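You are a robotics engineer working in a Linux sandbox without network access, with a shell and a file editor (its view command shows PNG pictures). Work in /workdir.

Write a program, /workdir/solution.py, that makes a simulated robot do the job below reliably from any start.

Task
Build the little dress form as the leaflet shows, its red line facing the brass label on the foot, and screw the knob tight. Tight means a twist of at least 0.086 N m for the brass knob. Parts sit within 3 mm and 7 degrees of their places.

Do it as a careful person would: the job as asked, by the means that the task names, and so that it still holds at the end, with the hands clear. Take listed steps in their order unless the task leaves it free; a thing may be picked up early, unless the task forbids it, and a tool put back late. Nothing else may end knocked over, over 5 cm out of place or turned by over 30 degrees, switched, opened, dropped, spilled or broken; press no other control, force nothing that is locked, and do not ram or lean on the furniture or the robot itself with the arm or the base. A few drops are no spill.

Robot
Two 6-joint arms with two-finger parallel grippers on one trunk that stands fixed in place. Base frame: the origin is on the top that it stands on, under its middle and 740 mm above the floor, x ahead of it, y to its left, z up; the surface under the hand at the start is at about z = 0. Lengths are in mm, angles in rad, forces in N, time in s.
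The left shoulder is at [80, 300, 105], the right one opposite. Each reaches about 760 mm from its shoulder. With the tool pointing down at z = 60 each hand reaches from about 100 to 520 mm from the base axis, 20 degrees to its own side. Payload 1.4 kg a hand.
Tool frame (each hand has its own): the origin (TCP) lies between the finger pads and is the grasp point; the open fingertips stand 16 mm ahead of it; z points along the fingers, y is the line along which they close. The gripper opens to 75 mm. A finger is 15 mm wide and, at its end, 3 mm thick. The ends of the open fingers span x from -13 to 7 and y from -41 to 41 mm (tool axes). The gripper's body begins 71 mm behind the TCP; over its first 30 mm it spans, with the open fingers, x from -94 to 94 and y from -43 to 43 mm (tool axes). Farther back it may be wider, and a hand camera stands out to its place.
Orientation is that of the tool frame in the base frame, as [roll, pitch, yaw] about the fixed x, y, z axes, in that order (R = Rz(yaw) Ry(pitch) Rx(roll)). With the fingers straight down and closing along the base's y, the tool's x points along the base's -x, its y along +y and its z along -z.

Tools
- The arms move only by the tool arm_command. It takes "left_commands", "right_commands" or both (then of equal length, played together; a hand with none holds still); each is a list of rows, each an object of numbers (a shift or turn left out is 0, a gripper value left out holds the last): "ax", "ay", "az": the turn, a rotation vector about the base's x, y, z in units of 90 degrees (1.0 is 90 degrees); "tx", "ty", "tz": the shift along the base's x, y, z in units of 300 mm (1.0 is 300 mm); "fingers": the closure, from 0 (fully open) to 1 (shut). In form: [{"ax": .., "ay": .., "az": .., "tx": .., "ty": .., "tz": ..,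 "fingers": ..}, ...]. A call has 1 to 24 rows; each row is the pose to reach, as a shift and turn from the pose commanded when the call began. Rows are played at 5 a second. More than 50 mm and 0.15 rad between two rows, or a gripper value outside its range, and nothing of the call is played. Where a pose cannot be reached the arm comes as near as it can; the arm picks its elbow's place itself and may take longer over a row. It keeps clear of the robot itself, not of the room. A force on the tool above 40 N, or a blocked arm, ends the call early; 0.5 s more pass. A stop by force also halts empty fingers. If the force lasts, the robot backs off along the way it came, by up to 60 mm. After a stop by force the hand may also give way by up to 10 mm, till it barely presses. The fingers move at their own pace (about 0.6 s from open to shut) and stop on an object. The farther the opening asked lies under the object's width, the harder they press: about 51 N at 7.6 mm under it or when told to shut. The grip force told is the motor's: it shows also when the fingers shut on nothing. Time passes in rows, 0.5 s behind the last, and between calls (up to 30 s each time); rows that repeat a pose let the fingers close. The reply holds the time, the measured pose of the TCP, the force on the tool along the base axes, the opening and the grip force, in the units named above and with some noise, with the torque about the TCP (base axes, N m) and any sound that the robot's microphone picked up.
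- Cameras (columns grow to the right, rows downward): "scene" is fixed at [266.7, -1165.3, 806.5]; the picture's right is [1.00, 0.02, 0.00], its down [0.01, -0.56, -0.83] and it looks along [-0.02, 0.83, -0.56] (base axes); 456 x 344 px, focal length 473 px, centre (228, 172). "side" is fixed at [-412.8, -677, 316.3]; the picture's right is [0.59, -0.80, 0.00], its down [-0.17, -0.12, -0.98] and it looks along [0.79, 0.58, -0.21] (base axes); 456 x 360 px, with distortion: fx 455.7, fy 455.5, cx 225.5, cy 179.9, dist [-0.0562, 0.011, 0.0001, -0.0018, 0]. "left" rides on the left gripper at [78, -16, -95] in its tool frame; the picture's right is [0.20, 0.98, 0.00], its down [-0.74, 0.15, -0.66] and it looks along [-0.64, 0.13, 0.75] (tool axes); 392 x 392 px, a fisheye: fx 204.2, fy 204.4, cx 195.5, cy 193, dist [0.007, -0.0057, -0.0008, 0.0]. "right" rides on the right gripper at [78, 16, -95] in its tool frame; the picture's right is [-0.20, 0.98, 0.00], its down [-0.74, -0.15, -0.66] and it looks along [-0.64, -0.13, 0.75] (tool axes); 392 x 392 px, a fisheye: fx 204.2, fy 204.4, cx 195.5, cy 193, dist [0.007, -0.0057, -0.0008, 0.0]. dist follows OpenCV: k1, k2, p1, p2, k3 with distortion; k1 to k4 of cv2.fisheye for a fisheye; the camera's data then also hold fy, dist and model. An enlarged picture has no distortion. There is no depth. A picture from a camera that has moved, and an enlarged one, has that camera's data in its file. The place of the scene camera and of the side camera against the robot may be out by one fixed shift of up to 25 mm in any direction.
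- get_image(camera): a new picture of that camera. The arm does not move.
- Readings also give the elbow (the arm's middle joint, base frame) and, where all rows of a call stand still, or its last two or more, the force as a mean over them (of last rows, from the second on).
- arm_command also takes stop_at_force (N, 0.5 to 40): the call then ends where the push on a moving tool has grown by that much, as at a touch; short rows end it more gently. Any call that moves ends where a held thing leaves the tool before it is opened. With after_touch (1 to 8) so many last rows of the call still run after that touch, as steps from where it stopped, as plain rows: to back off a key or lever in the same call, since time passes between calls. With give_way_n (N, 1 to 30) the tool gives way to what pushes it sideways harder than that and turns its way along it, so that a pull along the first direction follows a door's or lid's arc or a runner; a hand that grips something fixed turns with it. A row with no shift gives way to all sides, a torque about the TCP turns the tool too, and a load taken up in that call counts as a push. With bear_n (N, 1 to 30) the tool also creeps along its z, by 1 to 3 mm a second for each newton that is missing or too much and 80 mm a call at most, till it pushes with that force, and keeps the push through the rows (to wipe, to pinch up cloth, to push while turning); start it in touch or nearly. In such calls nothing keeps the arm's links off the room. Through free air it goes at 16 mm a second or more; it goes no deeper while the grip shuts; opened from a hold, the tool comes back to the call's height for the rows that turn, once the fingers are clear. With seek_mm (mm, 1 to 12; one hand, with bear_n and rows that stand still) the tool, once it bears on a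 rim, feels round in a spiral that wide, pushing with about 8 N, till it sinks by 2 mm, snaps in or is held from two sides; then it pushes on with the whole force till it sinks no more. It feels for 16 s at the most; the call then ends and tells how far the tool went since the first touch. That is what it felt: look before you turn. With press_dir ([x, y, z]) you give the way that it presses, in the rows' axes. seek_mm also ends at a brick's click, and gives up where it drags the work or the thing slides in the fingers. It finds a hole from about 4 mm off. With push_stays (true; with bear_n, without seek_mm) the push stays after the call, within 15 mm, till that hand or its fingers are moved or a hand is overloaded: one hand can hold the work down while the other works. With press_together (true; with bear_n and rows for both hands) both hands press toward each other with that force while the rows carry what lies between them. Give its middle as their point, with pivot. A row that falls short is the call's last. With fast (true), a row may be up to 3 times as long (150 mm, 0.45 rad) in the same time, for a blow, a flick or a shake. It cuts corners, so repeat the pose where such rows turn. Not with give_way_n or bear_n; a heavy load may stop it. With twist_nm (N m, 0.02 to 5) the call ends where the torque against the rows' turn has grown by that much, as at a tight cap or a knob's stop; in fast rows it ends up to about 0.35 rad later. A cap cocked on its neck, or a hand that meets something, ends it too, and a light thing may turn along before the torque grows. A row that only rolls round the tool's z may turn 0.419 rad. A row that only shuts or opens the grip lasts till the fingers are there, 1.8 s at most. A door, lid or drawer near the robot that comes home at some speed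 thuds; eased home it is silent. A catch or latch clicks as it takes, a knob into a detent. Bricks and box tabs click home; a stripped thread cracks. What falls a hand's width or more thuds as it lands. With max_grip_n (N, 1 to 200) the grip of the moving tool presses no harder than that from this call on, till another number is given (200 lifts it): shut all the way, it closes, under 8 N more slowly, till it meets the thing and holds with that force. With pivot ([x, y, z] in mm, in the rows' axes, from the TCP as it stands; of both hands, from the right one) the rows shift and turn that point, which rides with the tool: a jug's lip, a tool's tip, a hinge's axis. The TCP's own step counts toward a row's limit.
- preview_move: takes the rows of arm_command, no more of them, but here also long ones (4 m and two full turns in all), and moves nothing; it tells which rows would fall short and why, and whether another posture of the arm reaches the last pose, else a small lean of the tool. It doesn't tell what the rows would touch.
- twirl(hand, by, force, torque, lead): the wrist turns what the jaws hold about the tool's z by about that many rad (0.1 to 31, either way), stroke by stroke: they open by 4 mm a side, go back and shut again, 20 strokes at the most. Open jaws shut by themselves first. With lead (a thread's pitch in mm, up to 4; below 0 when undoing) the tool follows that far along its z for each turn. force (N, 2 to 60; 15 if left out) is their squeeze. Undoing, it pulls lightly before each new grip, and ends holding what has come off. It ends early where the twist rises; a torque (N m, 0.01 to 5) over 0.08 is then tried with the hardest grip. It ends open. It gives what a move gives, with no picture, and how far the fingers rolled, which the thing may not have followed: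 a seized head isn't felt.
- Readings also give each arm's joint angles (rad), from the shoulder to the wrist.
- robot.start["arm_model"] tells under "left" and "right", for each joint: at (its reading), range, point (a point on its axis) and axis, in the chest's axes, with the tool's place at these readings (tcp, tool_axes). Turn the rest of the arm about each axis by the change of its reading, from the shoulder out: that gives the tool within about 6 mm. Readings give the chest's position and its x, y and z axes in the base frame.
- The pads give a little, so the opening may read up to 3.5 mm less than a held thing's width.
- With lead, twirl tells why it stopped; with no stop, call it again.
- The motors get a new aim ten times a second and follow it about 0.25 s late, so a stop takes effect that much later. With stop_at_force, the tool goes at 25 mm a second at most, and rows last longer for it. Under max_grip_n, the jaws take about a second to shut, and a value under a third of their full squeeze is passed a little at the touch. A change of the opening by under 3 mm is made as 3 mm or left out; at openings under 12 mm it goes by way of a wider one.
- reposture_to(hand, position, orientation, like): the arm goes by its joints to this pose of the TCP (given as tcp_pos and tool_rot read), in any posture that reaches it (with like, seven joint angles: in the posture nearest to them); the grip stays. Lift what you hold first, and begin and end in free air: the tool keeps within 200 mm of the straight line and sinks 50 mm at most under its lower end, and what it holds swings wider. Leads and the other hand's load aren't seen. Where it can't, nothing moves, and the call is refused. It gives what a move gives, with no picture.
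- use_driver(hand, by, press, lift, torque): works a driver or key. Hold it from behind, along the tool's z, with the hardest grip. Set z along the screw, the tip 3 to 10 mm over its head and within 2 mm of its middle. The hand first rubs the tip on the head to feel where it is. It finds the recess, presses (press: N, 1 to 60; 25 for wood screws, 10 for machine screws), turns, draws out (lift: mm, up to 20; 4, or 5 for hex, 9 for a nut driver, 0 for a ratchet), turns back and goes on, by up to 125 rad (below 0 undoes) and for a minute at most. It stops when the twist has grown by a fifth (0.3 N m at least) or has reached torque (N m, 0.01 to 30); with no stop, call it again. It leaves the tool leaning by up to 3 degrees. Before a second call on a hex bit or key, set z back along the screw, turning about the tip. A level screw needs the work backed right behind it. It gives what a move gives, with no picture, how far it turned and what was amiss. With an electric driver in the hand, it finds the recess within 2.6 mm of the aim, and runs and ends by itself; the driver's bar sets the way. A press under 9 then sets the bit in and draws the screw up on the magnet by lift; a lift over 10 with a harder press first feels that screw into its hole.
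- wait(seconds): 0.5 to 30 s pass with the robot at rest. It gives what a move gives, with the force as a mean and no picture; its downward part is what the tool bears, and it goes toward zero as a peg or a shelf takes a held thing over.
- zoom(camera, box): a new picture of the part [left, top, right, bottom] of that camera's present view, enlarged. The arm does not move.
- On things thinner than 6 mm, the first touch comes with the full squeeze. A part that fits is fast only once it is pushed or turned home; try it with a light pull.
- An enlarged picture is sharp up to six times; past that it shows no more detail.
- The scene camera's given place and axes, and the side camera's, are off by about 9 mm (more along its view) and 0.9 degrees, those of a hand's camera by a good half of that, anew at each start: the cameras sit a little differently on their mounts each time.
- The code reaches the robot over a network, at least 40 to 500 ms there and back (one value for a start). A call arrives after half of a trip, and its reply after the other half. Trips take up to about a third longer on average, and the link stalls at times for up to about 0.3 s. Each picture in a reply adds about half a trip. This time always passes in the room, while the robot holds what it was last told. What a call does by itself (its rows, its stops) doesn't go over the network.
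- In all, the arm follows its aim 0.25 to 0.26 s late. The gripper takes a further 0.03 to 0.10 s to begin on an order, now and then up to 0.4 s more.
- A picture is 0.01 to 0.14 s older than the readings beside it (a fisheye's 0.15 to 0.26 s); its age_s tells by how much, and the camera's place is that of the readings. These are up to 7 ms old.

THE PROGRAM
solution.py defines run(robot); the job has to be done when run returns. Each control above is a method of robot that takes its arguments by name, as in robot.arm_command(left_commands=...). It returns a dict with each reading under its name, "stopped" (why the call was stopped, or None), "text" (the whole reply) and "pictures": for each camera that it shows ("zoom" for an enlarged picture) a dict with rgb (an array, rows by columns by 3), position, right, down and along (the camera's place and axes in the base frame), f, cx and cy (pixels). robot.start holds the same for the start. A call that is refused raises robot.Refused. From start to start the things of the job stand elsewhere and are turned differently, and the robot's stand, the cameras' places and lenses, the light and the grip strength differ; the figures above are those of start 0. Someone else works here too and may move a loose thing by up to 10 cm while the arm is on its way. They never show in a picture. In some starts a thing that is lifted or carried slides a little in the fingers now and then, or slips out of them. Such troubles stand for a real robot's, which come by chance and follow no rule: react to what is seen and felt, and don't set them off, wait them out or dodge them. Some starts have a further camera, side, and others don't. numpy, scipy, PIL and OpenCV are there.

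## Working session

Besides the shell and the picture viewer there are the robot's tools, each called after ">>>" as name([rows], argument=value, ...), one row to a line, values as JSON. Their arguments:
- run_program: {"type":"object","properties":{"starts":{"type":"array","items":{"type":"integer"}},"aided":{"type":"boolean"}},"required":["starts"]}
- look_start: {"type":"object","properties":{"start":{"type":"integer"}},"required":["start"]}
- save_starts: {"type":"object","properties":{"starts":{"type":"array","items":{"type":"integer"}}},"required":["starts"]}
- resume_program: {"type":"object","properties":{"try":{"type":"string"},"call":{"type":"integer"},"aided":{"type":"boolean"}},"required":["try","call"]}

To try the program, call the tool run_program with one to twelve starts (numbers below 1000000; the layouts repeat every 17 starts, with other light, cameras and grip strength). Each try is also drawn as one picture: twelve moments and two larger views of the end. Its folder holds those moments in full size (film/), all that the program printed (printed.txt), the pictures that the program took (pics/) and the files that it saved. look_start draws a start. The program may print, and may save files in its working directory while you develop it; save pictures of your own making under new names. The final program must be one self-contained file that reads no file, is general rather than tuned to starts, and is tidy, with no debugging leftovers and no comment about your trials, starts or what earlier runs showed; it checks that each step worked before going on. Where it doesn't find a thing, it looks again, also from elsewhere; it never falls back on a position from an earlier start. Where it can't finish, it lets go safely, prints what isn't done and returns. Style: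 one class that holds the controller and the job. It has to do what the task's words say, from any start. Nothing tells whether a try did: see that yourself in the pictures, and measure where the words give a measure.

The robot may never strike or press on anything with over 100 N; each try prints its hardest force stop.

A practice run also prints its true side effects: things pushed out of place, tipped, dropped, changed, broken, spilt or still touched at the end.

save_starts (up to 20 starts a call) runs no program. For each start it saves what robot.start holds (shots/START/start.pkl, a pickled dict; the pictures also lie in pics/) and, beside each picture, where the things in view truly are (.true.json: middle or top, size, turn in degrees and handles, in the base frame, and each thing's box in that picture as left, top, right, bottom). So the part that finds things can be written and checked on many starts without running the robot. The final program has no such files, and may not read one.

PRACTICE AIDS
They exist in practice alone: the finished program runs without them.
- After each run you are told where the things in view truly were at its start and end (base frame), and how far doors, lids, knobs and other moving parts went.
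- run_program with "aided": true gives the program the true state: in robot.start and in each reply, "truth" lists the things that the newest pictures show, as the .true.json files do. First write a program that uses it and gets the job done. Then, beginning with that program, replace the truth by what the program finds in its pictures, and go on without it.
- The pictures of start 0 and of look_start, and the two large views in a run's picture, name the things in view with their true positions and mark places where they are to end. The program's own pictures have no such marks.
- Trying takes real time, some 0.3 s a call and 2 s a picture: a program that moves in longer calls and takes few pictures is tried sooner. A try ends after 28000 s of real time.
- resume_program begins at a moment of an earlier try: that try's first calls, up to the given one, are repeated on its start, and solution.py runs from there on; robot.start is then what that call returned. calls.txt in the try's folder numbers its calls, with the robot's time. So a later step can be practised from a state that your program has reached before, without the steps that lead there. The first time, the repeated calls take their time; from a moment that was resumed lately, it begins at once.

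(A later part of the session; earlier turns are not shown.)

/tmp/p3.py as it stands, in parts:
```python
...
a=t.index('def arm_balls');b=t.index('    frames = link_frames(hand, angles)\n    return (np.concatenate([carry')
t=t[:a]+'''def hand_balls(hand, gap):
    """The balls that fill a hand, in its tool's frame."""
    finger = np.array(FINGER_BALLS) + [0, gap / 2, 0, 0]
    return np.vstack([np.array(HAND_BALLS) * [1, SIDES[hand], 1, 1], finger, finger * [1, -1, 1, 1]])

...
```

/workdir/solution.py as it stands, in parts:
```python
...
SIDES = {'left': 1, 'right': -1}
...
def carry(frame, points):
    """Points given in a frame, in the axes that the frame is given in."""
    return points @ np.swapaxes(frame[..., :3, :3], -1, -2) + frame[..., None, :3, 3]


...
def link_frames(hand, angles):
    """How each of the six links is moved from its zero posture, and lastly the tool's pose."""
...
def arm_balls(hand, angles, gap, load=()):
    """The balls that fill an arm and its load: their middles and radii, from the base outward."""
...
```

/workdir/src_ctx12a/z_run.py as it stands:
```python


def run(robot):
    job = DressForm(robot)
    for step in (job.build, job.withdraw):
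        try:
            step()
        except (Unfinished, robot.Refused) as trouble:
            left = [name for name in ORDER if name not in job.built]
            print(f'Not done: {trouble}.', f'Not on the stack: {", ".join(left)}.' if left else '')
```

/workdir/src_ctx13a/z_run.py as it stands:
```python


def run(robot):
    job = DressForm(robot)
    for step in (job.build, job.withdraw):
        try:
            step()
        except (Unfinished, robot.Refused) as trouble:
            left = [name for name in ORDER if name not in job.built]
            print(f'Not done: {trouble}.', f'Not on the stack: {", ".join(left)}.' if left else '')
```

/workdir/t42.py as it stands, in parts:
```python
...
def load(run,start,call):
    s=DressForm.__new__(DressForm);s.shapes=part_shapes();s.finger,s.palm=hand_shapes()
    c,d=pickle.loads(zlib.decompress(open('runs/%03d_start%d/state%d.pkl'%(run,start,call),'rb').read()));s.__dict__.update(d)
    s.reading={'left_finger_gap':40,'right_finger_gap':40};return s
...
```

```bash
cd /workdir && cat src/h_job.py src/z_run.py; cat ed.py
```

```text
    # ------------------------------------------------------------ screwing the knob

    def longest_stroke(self):
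        """The hand, and its tool's poses against the upright knob, for the longest clockwise swing round it."""
        strokes = []
        for hand in SIDES:
            for tilt in (80, 70, 90):
                tools = at(z=KNOB_GRIP) @ pointing(np.arange(180, -180, -5) * DEG, tilt * DEG) @ at(z=-9)
                able = self.rate(hand, self.at_knob(tools), [-5, 5], KNOB_GAP, near=ORDER[-4:-1], moved='knob') > 0.5
                strokes += [(hand, tools[first:last]) for first, last in runs_of(able)]
        hand, tools = max(strokes, key=lambda stroke: len(stroke[1]), default=(None, ()))
        require(len(tools) > 11, 'neither hand can turn the knob')
        spare = max(2, (len(tools) - 19) // 2)
        return hand, tools[spare:-spare]

    def at_knob(self, tools):
        """Tool poses in the base frame, from poses against the upright knob."""
        return at(*self.poses['knob'][:3, 3]) @ tools

    def swing(self, hand, tools, pace=30, **options):
        """Moves a tool through poses that are given against the knob."""
        return self.follow(hand, list(self.angles_to(hand, self.at_knob(tools))), pace, **options)

    def knob_gap(self, hand):
        """Measures the top of the stack; returns the gap under the knob, which is infinite if it is not seen."""
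        for spread in (0.5, 2, 5):
            self.doubt('shoulder', [spread, spread, spread / 10, 0.004, 0.004, 0.03])
            for name in ORDER[-3:]:
                self.doubt(name, [0.2, 0.2, spread / (1 if name == 'knob' else 10), 0.002, 0.002, 0])
            if all(self.look_at(hand, ORDER[-3:])[1:]):
                return self.misplacement('knob')[2] - self.misplacement('disc')[2]
        return np.inf

    def go_to_knob(self, hand, tool):
        """Brings the open jaws around the knob."""
        self.set_jaws(hand, KNOB_GAP)
        return (self.reach_for(hand, self.at_knob(tool)) and self.knob_gap(hand) < 10
                and self.glide(hand, self.at_knob(tool)))

    def grip_knob(self, hand, tool, force):
        """Centres the jaws on the knob and closes them; they open again if they meet anything else."""
        for allowed in np.linspace(1, 1.4, 10):
            if self.knob_gap(hand) > 10:
                break
            miss = (inverse(self.at_knob(tool)) @ self.tool(hand)[0])[:3, 3]
            if np.abs(miss / [2.5, 1.2, 2.2]).max() < allowed:
                self.set_jaws(hand, 0, force)
                if abs(self.gap(hand) - GRIP['knob'][2]) < 2.5:
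                    return True
                self.set_jaws(hand, KNOB_GAP)
            self.swing(hand, tool[None], 4)
        return False

    def screw(self, hand, tools):
        """Turns the knob stroke by stroke; true once it is down on the disc and resists the twist."""
        torques, resisted, middle = [0.05] * 5, 0, len(tools) // 2
        for _ in range(900 // len(tools)):
            if not (self.swing(hand, tools[middle::-1], 45) and self.grip_knob(hand, tools[0], 30)):
                return False
            twist = 0
            for reached in range(2, len(tools), 2):
                turned = self.swing(hand, at(z=-reached / 72) @ tools[reached - 1:reached + 1], learn=0.3)
                torques.append(self.reading[hand + '_wrist_torque'][2])
                twist = max(twist, turned * (min(torques[-2:]) - np.median(torques)))
                if twist > FIRM or not turned:
                    reached = max(0, reached - 3)  # takes the strain off the arm and the stack
                    self.swing(hand, tools[reached:reached + 3][::-1], learn=0)
                    break
            self.set_jaws(hand, KNOB_GAP)
            resisted += 3 if self.knob_gap(hand) < 1.2 and twist > FIRM else int(twist > TIGHT)
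            self.swing(hand, tools[np.linspace(reached, middle, 5).astype(int)], 45)
            if resisted >= 3:
                return True
        return False

    def inspect(self):
        """Measures the whole stack from two sides; returns each keyed part's shift and turn against the foot."""
        foot, sights = self.poses['foot'], []
        points = (foot @ at(z=[10, 120, 230]))[:, :3, 3]
        heights = {name: self.misplacement(name)[2] * (name == 'knob') for name in ORDER[3:]}

        def shows_turns(toward):
            x, y = unit(toward[:, :2] @ foot[:2, :2]).T
            return (np.abs(x * y) * 2 + (y < -0.4) - np.abs(toward[:, 2] - 0.35) + toward @ whim
                    - sum(3 * (toward @ sight) ** 2 for sight in sights))

        for attempt, hand in enumerate(list(SIDES) * 4):
            whim = 0.3 * (attempt // 2) * self.random.normal(size=3)
            if len(sights) < 2 and self.take_view(hand, points, (5, 50), (220, 420), shows_turns):
                if not sights:
                    self.doubt('foot', on_table(foot, 1, 0.04))
                    for name, height in heights.items():
                        self.expect_seated(name, ON_POST if name == 'plate' else ON_TENON, height)
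                seen = self.look_at(hand, ['foot'])
                for names in (KEYED[:3], KEYED[3:5], KEYED[5:]):
                    seen += self.look_at(hand, names, fine=True)
                if seen[0] and seen.count(True) >= len(KEYED):
                    sights.append(unit(self.tool(hand, True)[0][:3, 3] - points[1]))
            self.park(hand)
        require(sights, 'the stack cannot be seen for its check')
        plate, frames = self.misplacement('plate'), inverse(self.poses['plate']) @ [self.poses[n] for n in KEYED]
        return plate[:2] + frames[:, :2, 3], plate[5] + yaw_of(frames)

    def rock(self, hand, tool, shift, turn):
        """Screwing shifts and twists the stack by the play of its tenons; rocking it less and less takes that out."""
        if not self.grip_knob(hand, tool, 10):
            return
        centred = at(*self.poses['foot'][:2, :2] @ -shift)
        stops = np.array([turn, 13 * DEG, -9 * DEG, 4.5 * DEG, 0]) - turn
        for first, last in zip(stops, stops[1:]):
            self.swing(hand, centred @ at(yaw=np.linspace(first, last, 8)[1:]) @ tool, learn=0)
        self.set_jaws(hand, KNOB_GAP)
        self.swing(hand, centred @ at(yaw=np.linspace(stops[-1], 0, 5)) @ tool)

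    def finish(self):
        """Screws the knob tight and brings the sections in line, with a check of the stack before and after each."""
        tight = False
        for allowed in np.linspace(0.58, 0.95, 12):
            for hand in SIDES:
                self.park(hand)
            shifts, turns = self.inspect()
            if tight and max(np.hypot(*shifts.T).max() / OFF_PLACE, np.abs(turns).max() / OFF_LINE) < allowed:
                return
            hand, tools = self.longest_stroke()
            if self.go_to_knob(hand, tools[len(tools) // 2]):
                if tight:
                    self.rock(hand, tools[len(tools) // 2], shifts[-1], turns[-1])
                else:
                    tight = self.screw(hand, tools)
                self.back_off(hand)
        raise Unfinished('the sections are not in line' if tight else 'the knob does not get tight')

    # ------------------------------------------------------------ the job

    def crowding(self, name):
        """The parts of later steps that lie close to a part."""
        return [later for later in ORDER[len(self.built) + 1:]
                if np.hypot(*(self.poses[later] - self.poses[name])[:2, 3]) < ELBOW_ROOM]

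    def advance(self, name, make_room):
        """Does the next step toward having a part on the stack, whatever became of the step before."""
        self.find_missing()
        if self.holder:
            return self.put_aside(*self.holder)
        if self.seated(name):
            return self.built.append(name)
        if name in self.unread:
            return self.examine(name)
        choices = self.crowding('foot') * make_room + [name] + self.crowding(name)
        plan = next(filter(None, map(self.plan, choices)), None)
        if not plan:
            return self.lose(name)  # it may not lie as it is thought to
        if not self.pick(plan.name, plan):
            return
        if plan.way == 'stack':
            self.put_on(name)
        elif plan.way == 'table':
            self.set_down(plan.name, plan.place)
        else:
            self.hand_over(name)

    def build(self):
        """Stacks the parts in the leaflet's order and screws the knob tight."""
        if not self.poses:
            self.survey()
        steps = dict.fromkeys(ORDER, 0)
        while len(self.built) < len(ORDER):
            name = ORDER[len(self.built)]
            steps[name] += 1
            require(steps[name] < 30, f'the {name} cannot be put on the stack')
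            if steps[name] % 7 == 0 and name in self.poses and name not in self.holder and not self.seated(name):
                self.lose(name)  # what keeps failing may not lie as it is thought to
            self.advance(name, steps[name] < 6)
        self.finish()

    def withdraw(self):
        """Sets down whatever is still held, and takes both hands out of the way."""
        for name in list(self.holder) * 4:
            if name in self.holder:
                self.put_aside(name)
        for hand in SIDES:
            if hand not in self.holder.values():
                self.set_jaws(hand, opening(self.gap(hand)))
                if self.clearance(hand, self.arms[hand].angles[None], self.gap(hand))[0] < 20:
                    self.back_off(hand)
                self.park(hand)

    def work(self):
        """Does the job; whatever stops it is told, and the hands let go and withdraw all the same."""
        for step in (self.build, self.withdraw):
            try:
                step()
            except Exception as trouble:
                left = [name for name in ORDER if name not in self.built]
                print(f'Not done: {trouble}.', f'Not on the stack: {", ".join(left)}.' if left else '')


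def run(robot):
    DressForm(robot).work()
import re
def sub(path, old, new):
    t=open(path).read(); assert t.count(old)==1,(path,old,t.count(old)); open(path,'w').write(t.replace(old,new))
def method(path,name,new):
    t=open(path).read()
    m=re.search(r'    def %s\(.*?(?=\n    def |\n    @static|\n    # ---|\Z)'%name,t,re.S);assert m,name
    open(path,'w').write(t[:m.start()]+(new.strip('\n')+'\n' if new else '')+t[m.end()+(not new):])
A,B,C,D,E,F,G,H='src/a_head.py src/b_math.py src/c_shape.py src/d_core.py src/e_plan.py src/f_find.py src/g_handle.py src/h_job.py'.split()
```

```bash
cd /workdir && cp -r src src_ctx14a && cat t48.py | head -60; cat dev/trace.py | head -80; ls runs | tail -20; df -h . | tail -1
```

```text
from t46 import *
from scipy.optimize import differential_evolution as de
np.set_printoptions(precision=1)
oth=lambda h:'left' if h=='right' else 'right'
S=[]
for hand,w,aims,k,oa,oaim,sh in B:
    if k==0: continue
    if 'other' in w: S.append((hand,aims[k],oa,1))
    S.append((hand,aims[k-1],oa,0))
S.append(('right',np.array([1.08, 0.37, 1.41, 1.48, 2.045, -1.05]),np.array([0.465, 0.823, 1.067, 0.683, 0.229, -0.862]),1))
L=np.array([a if h=='left' else o for h,a,o,b in S]);R=np.array([o if h=='left' else a for h,a,o,b in S]);bad=np.array([s[3] for s in S])==1
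ml,r=arm_balls('left',L,75);mr,_=arm_balls('right',R,75);FL,FR=link_frames('left',L),link_frames('right',R)
g0=ball_gaps(ml,r,mr,r);print('case 94',g0[-1])
keep=bad|(g0<70);ml,mr,FL,FR,bad,g0=[x[keep] for x in (ml,mr,FL,FR,bad,g0)]
def gap(extra):
    el=np.stack([carry(FL[:,i],b[None,:3])[:,0] for i,b in extra],1);er=np.stack([carry(FR[:,i],b[None,:3]*[1,-1,1])[:,0] for i,b in extra],1);re=np.array([b[3] for i,b in extra])
    return np.min([g0,ball_gaps(el,re,mr,r),ball_gaps(er,re,ml,r),ball_gaps(el,re,er,re)],0)
def loss(g): return (np.maximum(g[bad],0)**2).sum()+(np.minimum(g[~bad]+22,0)**2).sum()
print(loss(g0));extra=[]
C={0:(70,300,100),1:(80,300,330),2:(100,300,400),3:(350,300,390),4:(325,300,345),6:(-30,0,-90)}
for it in range(3):
    best=None
    for i,c in C.items():
        o=de(lambda b:loss(gap(extra+[(i,b)])),[(x-90,x+90) for x in c]+[(15,60)],maxiter=25,popsize=10,seed=0,polish=False)
        if best is None or o.fun<best[0]: best=(o.fun,i,o.x)
    extra.append(best[1:]);g=gap(extra);print(best,np.sort(g[bad])[-12:],np.percentile(g[~bad],[0,5,20]),g[-1])

import time
LOG=open('log.txt','w',buffering=1)
VIEWS=open('views.pkl','wb')
def log(*a): print(*a,file=LOG)
class Counted:
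    def __init__(s,robot): s._r=robot;s.truth={};s.calls=0;s.start=robot.start;s.Refused=robot.Refused
    def __getattr__(s,k):
        def f(**a):
            s.calls+=1;r=getattr(s._r,k)(**a)
            if k in('zoom','get_image'): s.truth.update({short(t['name']):t for t in r.get('truth') or []})
            return r
        return f
SKIP=('send','take_reading','settle','robot','reading','last','fits','tried','shapes','finger','palm','line','views','older','used')
class Traced(DressForm):
    def __init__(s,robot):
        super().__init__(Counted(robot))
        if 'STATE' in globals():
            import base64,zlib
            s.robot.calls,d=pickle.loads(zlib.decompress(base64.b64decode(STATE)));s.__dict__.update(d);s.upset|=set(s.rested)
    def mark(s):
        import zlib
        open('state%d.pkl'%s.robot.calls,'wb').write(zlib.compress(pickle.dumps((s.robot.calls,{k:v for k,v in s.__dict__.items() if k not in SKIP}))));return '#%d'%s.robot.calls
    depth=0;shots=0;keep=True;fits=[];last=None;line=[]
    def say(s,*a):
        s.flush();log('%6.0f'%s.reading['clock'],' '*s.depth+' '.join(str(x) for x in a))
    def flush(s,keep=0):
        if s.last is not None: s.last.fits,s.last.line=s.fits,s.line;s.older=s.older+[s.last]
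        s.last=None;s.fits=[];s.line=[]
        while len(s.older)>keep:
            p=s.older[0];s.older=s.older[1:]
            if s.keep: cv2.imwrite('p%03d.jpg'%p.shot,drawn(p,p.fits)[...,::-1],[1,88])
            log('      ',' '*s.depth+'p%03d'%p.shot,' '.join(p.line))
    older=[]
    def picture(s,hand,points=None):
        s.flush(1);s.shots+=1;s.last=super().picture(hand,points);s.last.shot=s.shots;s.last.call=s.robot.calls;s.line=[hand[0]];return s.last
    def match(s,*a):
        f=super().match(*a);s.tried.append(f);return f
    tried=[];record=True
    def measure(s,name,hand,picture,least=0.55,fine=False,shape=None):
        shape=shape if shape!=name else None;s.tried=[];s.used=None;s.jumped=False
        if s.record:
            frame,J=s.in_view(name,hand);ids={id(x):(n,i) for n,v in s.shapes.items() for i,x in enumerate(v) if n!='stud'};ids[id(s.finger)]='finger';ids[id(s.palm)]='palm'
            rec=(picture.call,name,shape,hand,name in s.holder,frame,J@s.cov@J.T,[(ids[id(x)],b.astype(np.float32),g) for x,b,g in s.blockers(hand,shape or name)],s.arms[hand].table,s.leeway(name))
        s.inside=True;r=super().measure(name,hand,picture,least,fine,shape);s.inside=False
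        f=s.used or max([f for f in s.tried if f],key=lambda f:f.quality,default=None)
        if f and s.record and picture.lens is None: pickle.dump(rec+(f.quality,f.change),VIEWS);VIEWS.flush()
        if f:
            if picture is s.last: s.fits=[g for g in s.fits if getattr(g,'name',0)!=name]+[f]
            else: picture.fits=[g for g in picture.fits if getattr(g,'name',0)!=name]+[f]
            f.name=name;(s.line if picture is s.last else picture.line).append('%s%s %.2f'%({True:'~' if s.jumped else '',False:'!',None:'?'}[r],(shape or name)[:4],f.quality))
        return r
    inside=False
    def doubt(s,name,spread):
        s.jumped=s.inside;super().doubt(name,spread)
    def absorb(s,fit,J):
        s.used=fit;super().absorb(fit,J)
    def take_reading(s,reply):
        super().take_reading(reply)
        if reply.get('stopped'): s.say('STOPPED',reply['stopped'])
        if 'out of reach' in reply['text']: s.say('OUT OF REACH')
        if 'leant' in reply['text']: s.say('LEANT')
        for l in reply['text'].split('\n'):
            if 'sound' in l.lower() or 'heard' in l.lower(): s.say('SOUND',l[:150])
    def rel(s,name):
        return (step_of(inverse(s.seat(name)[0])@s.part(name)[0]@at(yaw=0 if name not in ROUND+('plate',) else -np.round(yaw_of(inverse(s.seat(name)[0])@s.part(name)[0])/(15*DEG))*15*DEG))*[1,1,1,57.3,57.3,57.3])
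    def watch(s,name,hands):
        r=super().watch(name,hands);t=s.robot.truth;e=''
        if name in KEYED[1:] and name in t and PEG[name] in t: e='yawerr %s %.0f'%(name,(s.rel(name)[5]-t[name]['yaw']+t[PEG[name]]['yaw']+90)%180-90)
        s.say('watch',r,s.rel(name),'F',s.reading[hands[0]+'_contact_force'],e);return r
    def seek_on_stack(s,name,hands):
        super().seek_on_stack(name,hands);s.say('seated',name in s.poses and s.seated(name),name in s.poses and s.rel(name))
    def set_jaws(s,hand,gap,force=200):
        r=super().set_jaws(hand,gap,force)
        if force<100: s.say('gap',s.gap(hand),s.reading[hand+'_finger_force'])
        return r
    def press(s,hand,*a,**k):
        r=super().press(hand,*a,**k);n=[n for n in s.holder if s.holder[n]==hand];s.say('press',a[1:],k or '','%.1f'%r,n and 'foot' in s.poses and s.rel(n[0]),'F',s.reading[hand+'_contact_force']);return r
    def glide(s,hand,tool,pace=15.,**k):
        r=super().glide(hand,tool,pace,**k);n=[n for n in s.holder if s.holder[n]==hand]
062_start88
062_start92
062_start96
063_start73
064_start85
065_start85
066_start100
066_start101
066_start102
066_start89
066_start90
066_start91
066_start93
066_start94
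066_start95
066_start97
066_start98
066_start99
067_start94
068_start0
/dev/vda        252G   36G   46G  44% /
```

```bash
cd /workdir && cat src/f_find.py
```

```text
    # ------------------------------------------------------------ finding the parts

    def loose(self):
        """The parts that stand on the table by themselves."""
        return [name for name in ORDER if name not in self.built[1:] and name not in self.holder]

    def missing(self):
        return [name for name in self.loose() if name not in self.poses]

    def past_robot(self, hand, points):
        """Which points in the base frame no link of the robot hides from a hand's camera."""
        eye, other = self.tool(hand, True)[0][:3, 3], self.other(hand)
        own = [part[:11] for part in self.balls(hand, self.arms[hand].angles)]
        middles, radii = (np.concatenate(group) for group in zip(
            own, self.balls(other, self.arms[other].angles, loaded=False), (BODY_BALLS[:, :3], BODY_BALLS[:, 3])))
        ray = points - eye
        along = (unit(ray) @ (middles - eye).T).clip(0, np.linalg.norm(ray, axis=1)[:, None])
        square = ((middles - eye) ** 2).sum(1) - 2 * along * (unit(ray) @ (middles - eye).T) + along ** 2
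        return (square > radii ** 2).all(1)

    def open_table(self, hand, picture):
        """A mask of the pixels that look down at the table past the robot and the known parts."""
        camera = self.tool(hand, True)[0]
        pixels = np.stack(np.meshgrid(*[np.arange(0.5, size, 2) for size in picture.size]), -1)
        sight = rays(picture, pixels.reshape(-1, 2))
        drop = -sight @ camera[2, :3]
        free = (drop > 0.3) & shows(picture, pixels, 1).ravel()
        points = sight[free] * (camera[2, 3] / drop[free])[:, None]
        free[free] = self.unblocked(points, self.blockers(hand)) & self.past_robot(hand, carry(camera, points))
        mask = cv2.resize(free.reshape(pixels.shape[:2]).astype(np.float32), picture.size.tolist())
        return cv2.erode(mask, np.ones((3, 3)))

    def candidates(self, hand, picture):
        """Spots where a missing part's paint shows amid the table's: (score, name, x, y), the best first."""
        camera, mask, found = self.tool(hand, True)[0], self.open_table(hand, picture), []
        near = np.hypot(np.linalg.norm(CELLS - camera[:2, 3], axis=-1), camera[2, 3]) < 500
        table = likeness(picture.colour, PAINT['table'], 5)
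        for name in self.missing():
            paint, height, inner, outer = MARKS[name]
            paints = [paint, 'cream'] if name in self.upset and name in SECTIONS else [paint]
            painted = np.max([likeness(picture.colour, PAINT[paint]) for paint in paints], 0)
            layers = np.dstack([painted * (1 - table) * mask, table * mask, mask])
            own, bare, seen = from_above(picture, camera, layers, height)
            own, seen = ring_mean(own, 0, inner), ring_mean(seen, outer, outer + 12)
            bare = ring_mean(bare, outer, outer + 12) / (seen + 0.01)
            score = own * np.minimum(bare, 0.8) * (near & (own > 0.45) & (seen > 0.4))
            peaks = (score > 0) & (score == cv2.dilate(score, np.ones((15, 15))))
            peaks &= bare > (0.6 if len(self.missing()) > 2 else 0.4)
            found += sorted(((score[i, j], name, *CELLS[i, j]) for i, j in np.argwhere(peaks)), reverse=True)[:3]
        return sorted(found, reverse=True)

    def fit_anew(self, name, spot, hand, picture):
        """The best fit of a part that rests on the table near a spot; after a fall it may lie or lean anyhow."""
        blockers, upset = self.blockers(hand), name in self.upset

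        def trial(seed, leaning):
            slack = leaning * np.array([3, 3, 3, 0.15, 0.15, 0.15])
            self.believe(name, seed, on_table(seed, 6, 0.2) + slack)
            frame, jacobian = self.in_view(name, hand)
            del self.poses[name]
            return Record(name=name, seed=seed, slack=slack, frame=frame, cov=jacobian @ self.cov @ jacobian.T)

        def judged(t, change):
            t.fit = self.match(name, t.frame, t.cov, picture, blockers, change)
            t.quality = t.fit.quality - 0.04 * t.slack.any() if t.fit and t.fit.share > 0.7 else 0
            if name == 'foot' and t.quality and not self.label_shown(t.frame @ pose(t.fit.change), picture, blockers):
                t.quality *= 0.8
            return t

        results = []
        for tip in [0] + TIPS[name] * (upset or name == 'knob'):
            trials = [trial(at(*spot) @ rest, upset) for rest in resting_poses(name, self.shapes[name], tip)]
            found = [(t, *self.search(name, t.frame, t.cov, picture, blockers, 400)) for t in trials]
            for t, change, _ in sorted(found, key=lambda f: -f[2])[:4]:
                results += [judged(trial(t.seed, leaning), change) for leaning in {False, upset}]
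        # On its head a keyed part has only an outline to match, which an upright one matches as well.
        return max(results, key=lambda t: t.quality + 0.1 * (name in KEYED and tilt_of(t.seed) < 0.1))

    def colours_on(self, solid, faces, across, frame, picture, blockers, squareness):
        """The colours along strips through those of a solid's faces that the camera sees squarely enough."""
        points = carry(frame, solid.centres[faces, None] + np.outer(across, [1, 0, 0]))
        middles = points[:, len(across) // 2]
        facing = -(solid.normals[faces] @ frame[:3, :3].T * unit(middles)).sum(1)
        seen = (facing > squareness) & shows(picture, project(picture, middles))
        for i in (0, len(across) // 2, -1):
            seen &= self.unblocked(points[:, i], blockers)
        return sample(picture.colour, project(picture, points))[seen]

    def label_shown(self, frame, picture, blockers):
        """Whether the brass label lies where this pose of the foot has it."""
        colours = self.colours_on(self.shapes['foot'][2], [-1], np.arange(-20, 21, 5), frame, picture, blockers, 0.2)
        return likeness(colours, PAINT['label']).sum() > 5.4

    def front_shown(self, name, hand, picture):
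        """1 if the red line is on the side where a section's pose has it, -1 if it is not, and 0 if that is unclear."""
        solid, frame, blockers = self.shapes[name][0], self.in_view(name, hand)[0], self.blockers(hand, name)
        line = np.flatnonzero((solid.paints == PAINT['red']) & (np.roll(solid.paints, 1) == PAINT['cream']))
        votes = []
        for side, faces in ((1, line), (-1, line - 20)):
            strips = self.colours_on(solid, faces, np.arange(-7, 8), frame, picture, blockers, 0.55)
            cream = (likeness(strips, PAINT['cream'], 16) > 0.5).sum(1)
            contrast = np.sort(strips[..., 2])[:, 10] - strips[:, 3:12, 2].min(1)
            votes += [side] * ((contrast > 0.3) & (cream > 5)).sum() + [-side] * ((contrast < 0.2) & (cream > 12)).sum()
        return np.sign(sum(votes)) * (len(votes) > 1 and len(set(votes)) == 1)

    def examine(self, name):
        """Looks squarely at one of a section's long sides, to tell its front from its back by the red line."""
        frame = self.poses[name]
        points = (frame @ at(x=[-25, 25], z=10))[:, :3, 3]
        hands = sorted(SIDES, key=lambda hand: -SIDES[hand] * frame[1, 3])

        def squarely(toward):
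            free = np.min([self.room_at(name, points.mean(0) + way * toward) for way in (45, 70, 100, 140)], 0) > 8
            return 2 * np.abs(toward @ frame[:3, 1]).clip(max=0.9) + free + toward @ whim

        for attempt, hand in enumerate(hands * 5):
            whim = 0.06 * attempt * self.random.normal(size=3)
            self.park(self.other(hand))
            if not self.take_view(hand, points, (15, 85), (150, 330), squarely):
                continue
            self.doubt(name, on_table(frame, 1, 0.03))
            picture = self.picture(hand, self.corners(name))
            seen = self.measure(name, hand, picture)
            if seen is False:
                return self.lose(name)
            front = seen and self.front_shown(name, hand, picture)
            if front == -1:
                flip = at(y=2 * self.shapes[name][0].middle[1], yaw=np.pi)
                part, of_part = self.part(name)
                self.believe(name, part @ flip, on_table(frame, 1.5, 0.03), adjoint(flip) @ of_part)
                self.measure(name, hand, picture)
            if front:
                return self.unread.discard(name)
        raise Unfinished(f'the red line of the {name} cannot be made out')

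    def discover(self, hand, picture):
        """Looks closely at whatever may be a missing part, and takes it in if its shape is clear."""
        spots = self.candidates(hand, picture)
        while spots:
            spot = np.array(spots[0][2:])
            here = [s for s in spots if np.hypot(*(s[2:] - spot)) < 32]
            spots = [s for s in spots if s not in here]
            here = [s for s in here if s[1] not in self.poses]
            if not here:
                continue
            box = np.meshgrid(*np.outer([1, 1], [-1, 1]) * (max(MARKS[s[1]][3] for s in here) + 5), [0, 45])
            close = self.picture(hand, np.stack(box, -1).reshape(-1, 3) + [*spot, 0])
            best = max((self.fit_anew(s[1], s[2:], hand, close) for s in here), key=lambda trial: trial.quality)
            if best.quality > 0.7:
                self.hints[best.name] = np.r_[spot, 0]
            if best.quality > 0.8:
                self.believe(best.name, best.seed, on_table(best.seed, 100, 1) + best.slack)
                self.absorb(best.fit, self.in_view(best.name, hand)[1])
                self.unread |= {best.name} & set(KEYED[1:])
                for name in self.built[1:] if best.name == 'foot' else ():
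                    self.expect_seated(name)

    def review(self, hand, picture):
        """Checks the loose parts in a wide picture and seeks the missing ones; true if none had moved."""
        eye, gone = self.tool(hand, True)[0][:3, 3], []
        distances = {name: np.linalg.norm(self.poses[name][:3, 3] - eye) for name in self.loose() if name in self.poses}
        for name in sorted(distances, key=lambda n: distances[n] / MARKS[n][3]):
            if (distances[name] < 500 and self.past_robot(hand, self.corners(name)).all()
                    and self.measure(name, hand, picture) is False):
                gone.append(name)
        gone = [name for name in gone if self.look_at(hand, [name], self.corners(name, 12))[0] is False]
        gone = [name for name in gone if name != 'foot' or len(self.built) < 4]
        for name in gone:
            self.lose(name)
        if self.missing():
            self.discover(hand, picture)
        return not gone

    def survey(self):
        """Looks over the whole table, which also calibrates the arms and shows where the cards stand."""
        views = []
        for hand, arm in self.arms.items():
            self.regain(hand)
            data = self.robot.get_image(camera=hand)['pictures'][hand]
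            arm.table = np.median(log_colour(data['rgb'])[20:150, 60:330].reshape(-1, 3), 0)
            arm.lens = as_picture(data, arm.table)
            self.glide(hand, at(x=-40, z=55) @ self.tool(hand)[0] @ at(pitch=-0.2))
        for hand, side in SIDES.items():
            for x, y, yaw, tilt in SURVEY:
                if self.travel(hand, angles_for(hand, at(x, y * side, 180) @ pointing(yaw * side * DEG, tilt * DEG))):
                    picture = self.picture(hand)
                    self.review(hand, picture)
                    views.append((hand, self.arms[hand].angles, picture, self.open_table(hand, picture)))
            self.park(hand)
        self.map_table(views)

    def map_table(self, views):
        """Finds the cards and the side wall: they hide the table's top in all the wide pictures."""
        layers = 0
        for hand, angles, picture, mask in views:
            camera = true_tool(hand, angles, self.arms[hand].errors) @ true_mount(hand, self.arms[hand].errors)
            layers += from_above(picture, camera, np.dstack([likeness(picture.colour, PAINT['table']) * mask, mask]), 0)
        hidden, xs, ys = layers[0] < 0.42 * layers[1], CELLS[:, 0, 0], CELLS[0, :, 1]
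        beside = hidden[(xs > 60) & (xs < 420)].mean(0) > 0.7
        self.wall = ys[beside & (ys > 450)].min(initial=ys[-1])
        deep = cv2.erode(np.uint8(hidden), np.ones((150 // CELL, 1)), anchor=(0, 0)) > 0
        fronts = np.where(deep & ~beside & (xs[:, None] > 380), xs[:, None], 999).min(0)
        self.cards = []
        for first, last in runs_of(fronts < 680):
            if last - first > 60 // CELL:
                fronts[first:last] = median_filter(fronts[first:last], 200 // CELL)  # a part may stand before a card
                pieces = np.array_split(np.arange(first, last), (last - first) * CELL // 100 + 1)
                self.cards += [(fronts[piece].min() - 5, ys[piece[0]] - 3, ys[piece[-1]] + 3) for piece in pieces]

    def find_missing(self):
        """Seeks each missing part near where it was last seen, then all over the table, from ever other sides."""
        for attempt in range(60):
            if not self.missing():
                return
            name = self.missing()[0]
            if attempt > 11 and len(self.built) > 1:
                self.upset.add(name)
            fell_on_stack = name == ORDER[len(self.built)] and attempt % 6 == 1
            hint = self.hints.get(name)
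            if hint is None or attempt % 12 > 5:
                hint = self.random.uniform([100, -520, 0], [560, 520, 0])
            if fell_on_stack:
                points, limits = (self.seat(name)[0] @ at(z=[-20, 50]))[:, :3, 3], [(5, 40), (160, 320)]
            else:
                points, limits = hint[None] * [1, 1, 0], [(42, 66), (240, 360)]
            side = unit(self.random.normal(size=3) * [1, 1, 0])
            for hand in sorted(SIDES, key=lambda h: -SIDES[h] * points[0, 1] + self.random.normal() * 100):
                self.park(self.other(hand))
                if self.take_view(hand, points, *limits, lambda toward: toward @ side):
                    if fell_on_stack:
                        self.seek_on_stack(name, [hand])
                    self.review(hand, self.picture(hand))
                    break
        require(not self.missing(), 'not found: ' + ', '.join(self.missing()))
```

```bash
cd /workdir && cat > t49.py <<'E'
import pickle,json,glob
src=open('solution.py').read().split('import time')[0];exec(src)
import cv2
out=[]
ang={'left':np.array([0.01,0.44,1.354,1.358,1.56,0.014]),'right':np.array([0.01,0.449,1.286,1.426,1.562,0.012])}
for cam,box in (('scene',(150,0,400,220)),('side',(150,20,420,260))):
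    im=cv2.imread(f'start0/pics/000_{cam}.png');d=json.load(open(f'start0/pics/000_{cam}.json'))
    k=4;im=cv2.resize(im,None,fx=k,fy=k,interpolation=cv2.INTER_CUBIC)
    R=np.array([d['right'],d['down'],d['along']]);p=np.array(d['position'])
    for h in SIDES:
        m,r=arm_balls(h,ang[h],75);e=carry(link_frames(h,ang[h])[4],np.array([[411,301*SIDES[h],372.]]))
        for c,rr,col in [(a,b,(0,255,0)) for a,b in zip(m[:16],r[:16])]+[(e[0],44,(0,0,255))]:
            q=R@(c-p);u=(d['f']*q[:2]/q[2]+[d['cx'],d['cy']]+.5)*k
            cv2.circle(im,tuple(int(x) for x in u),int(d['f']*rr/q[2]*k),col,1)
    out.append(im[box[1]*k:box[1]*k+880,box[0]*k:box[0]*k+1000])
cv2.imwrite('v/a.png',np.hstack(out))
E
./mk && python t49.py
```

```text
(no output)
```

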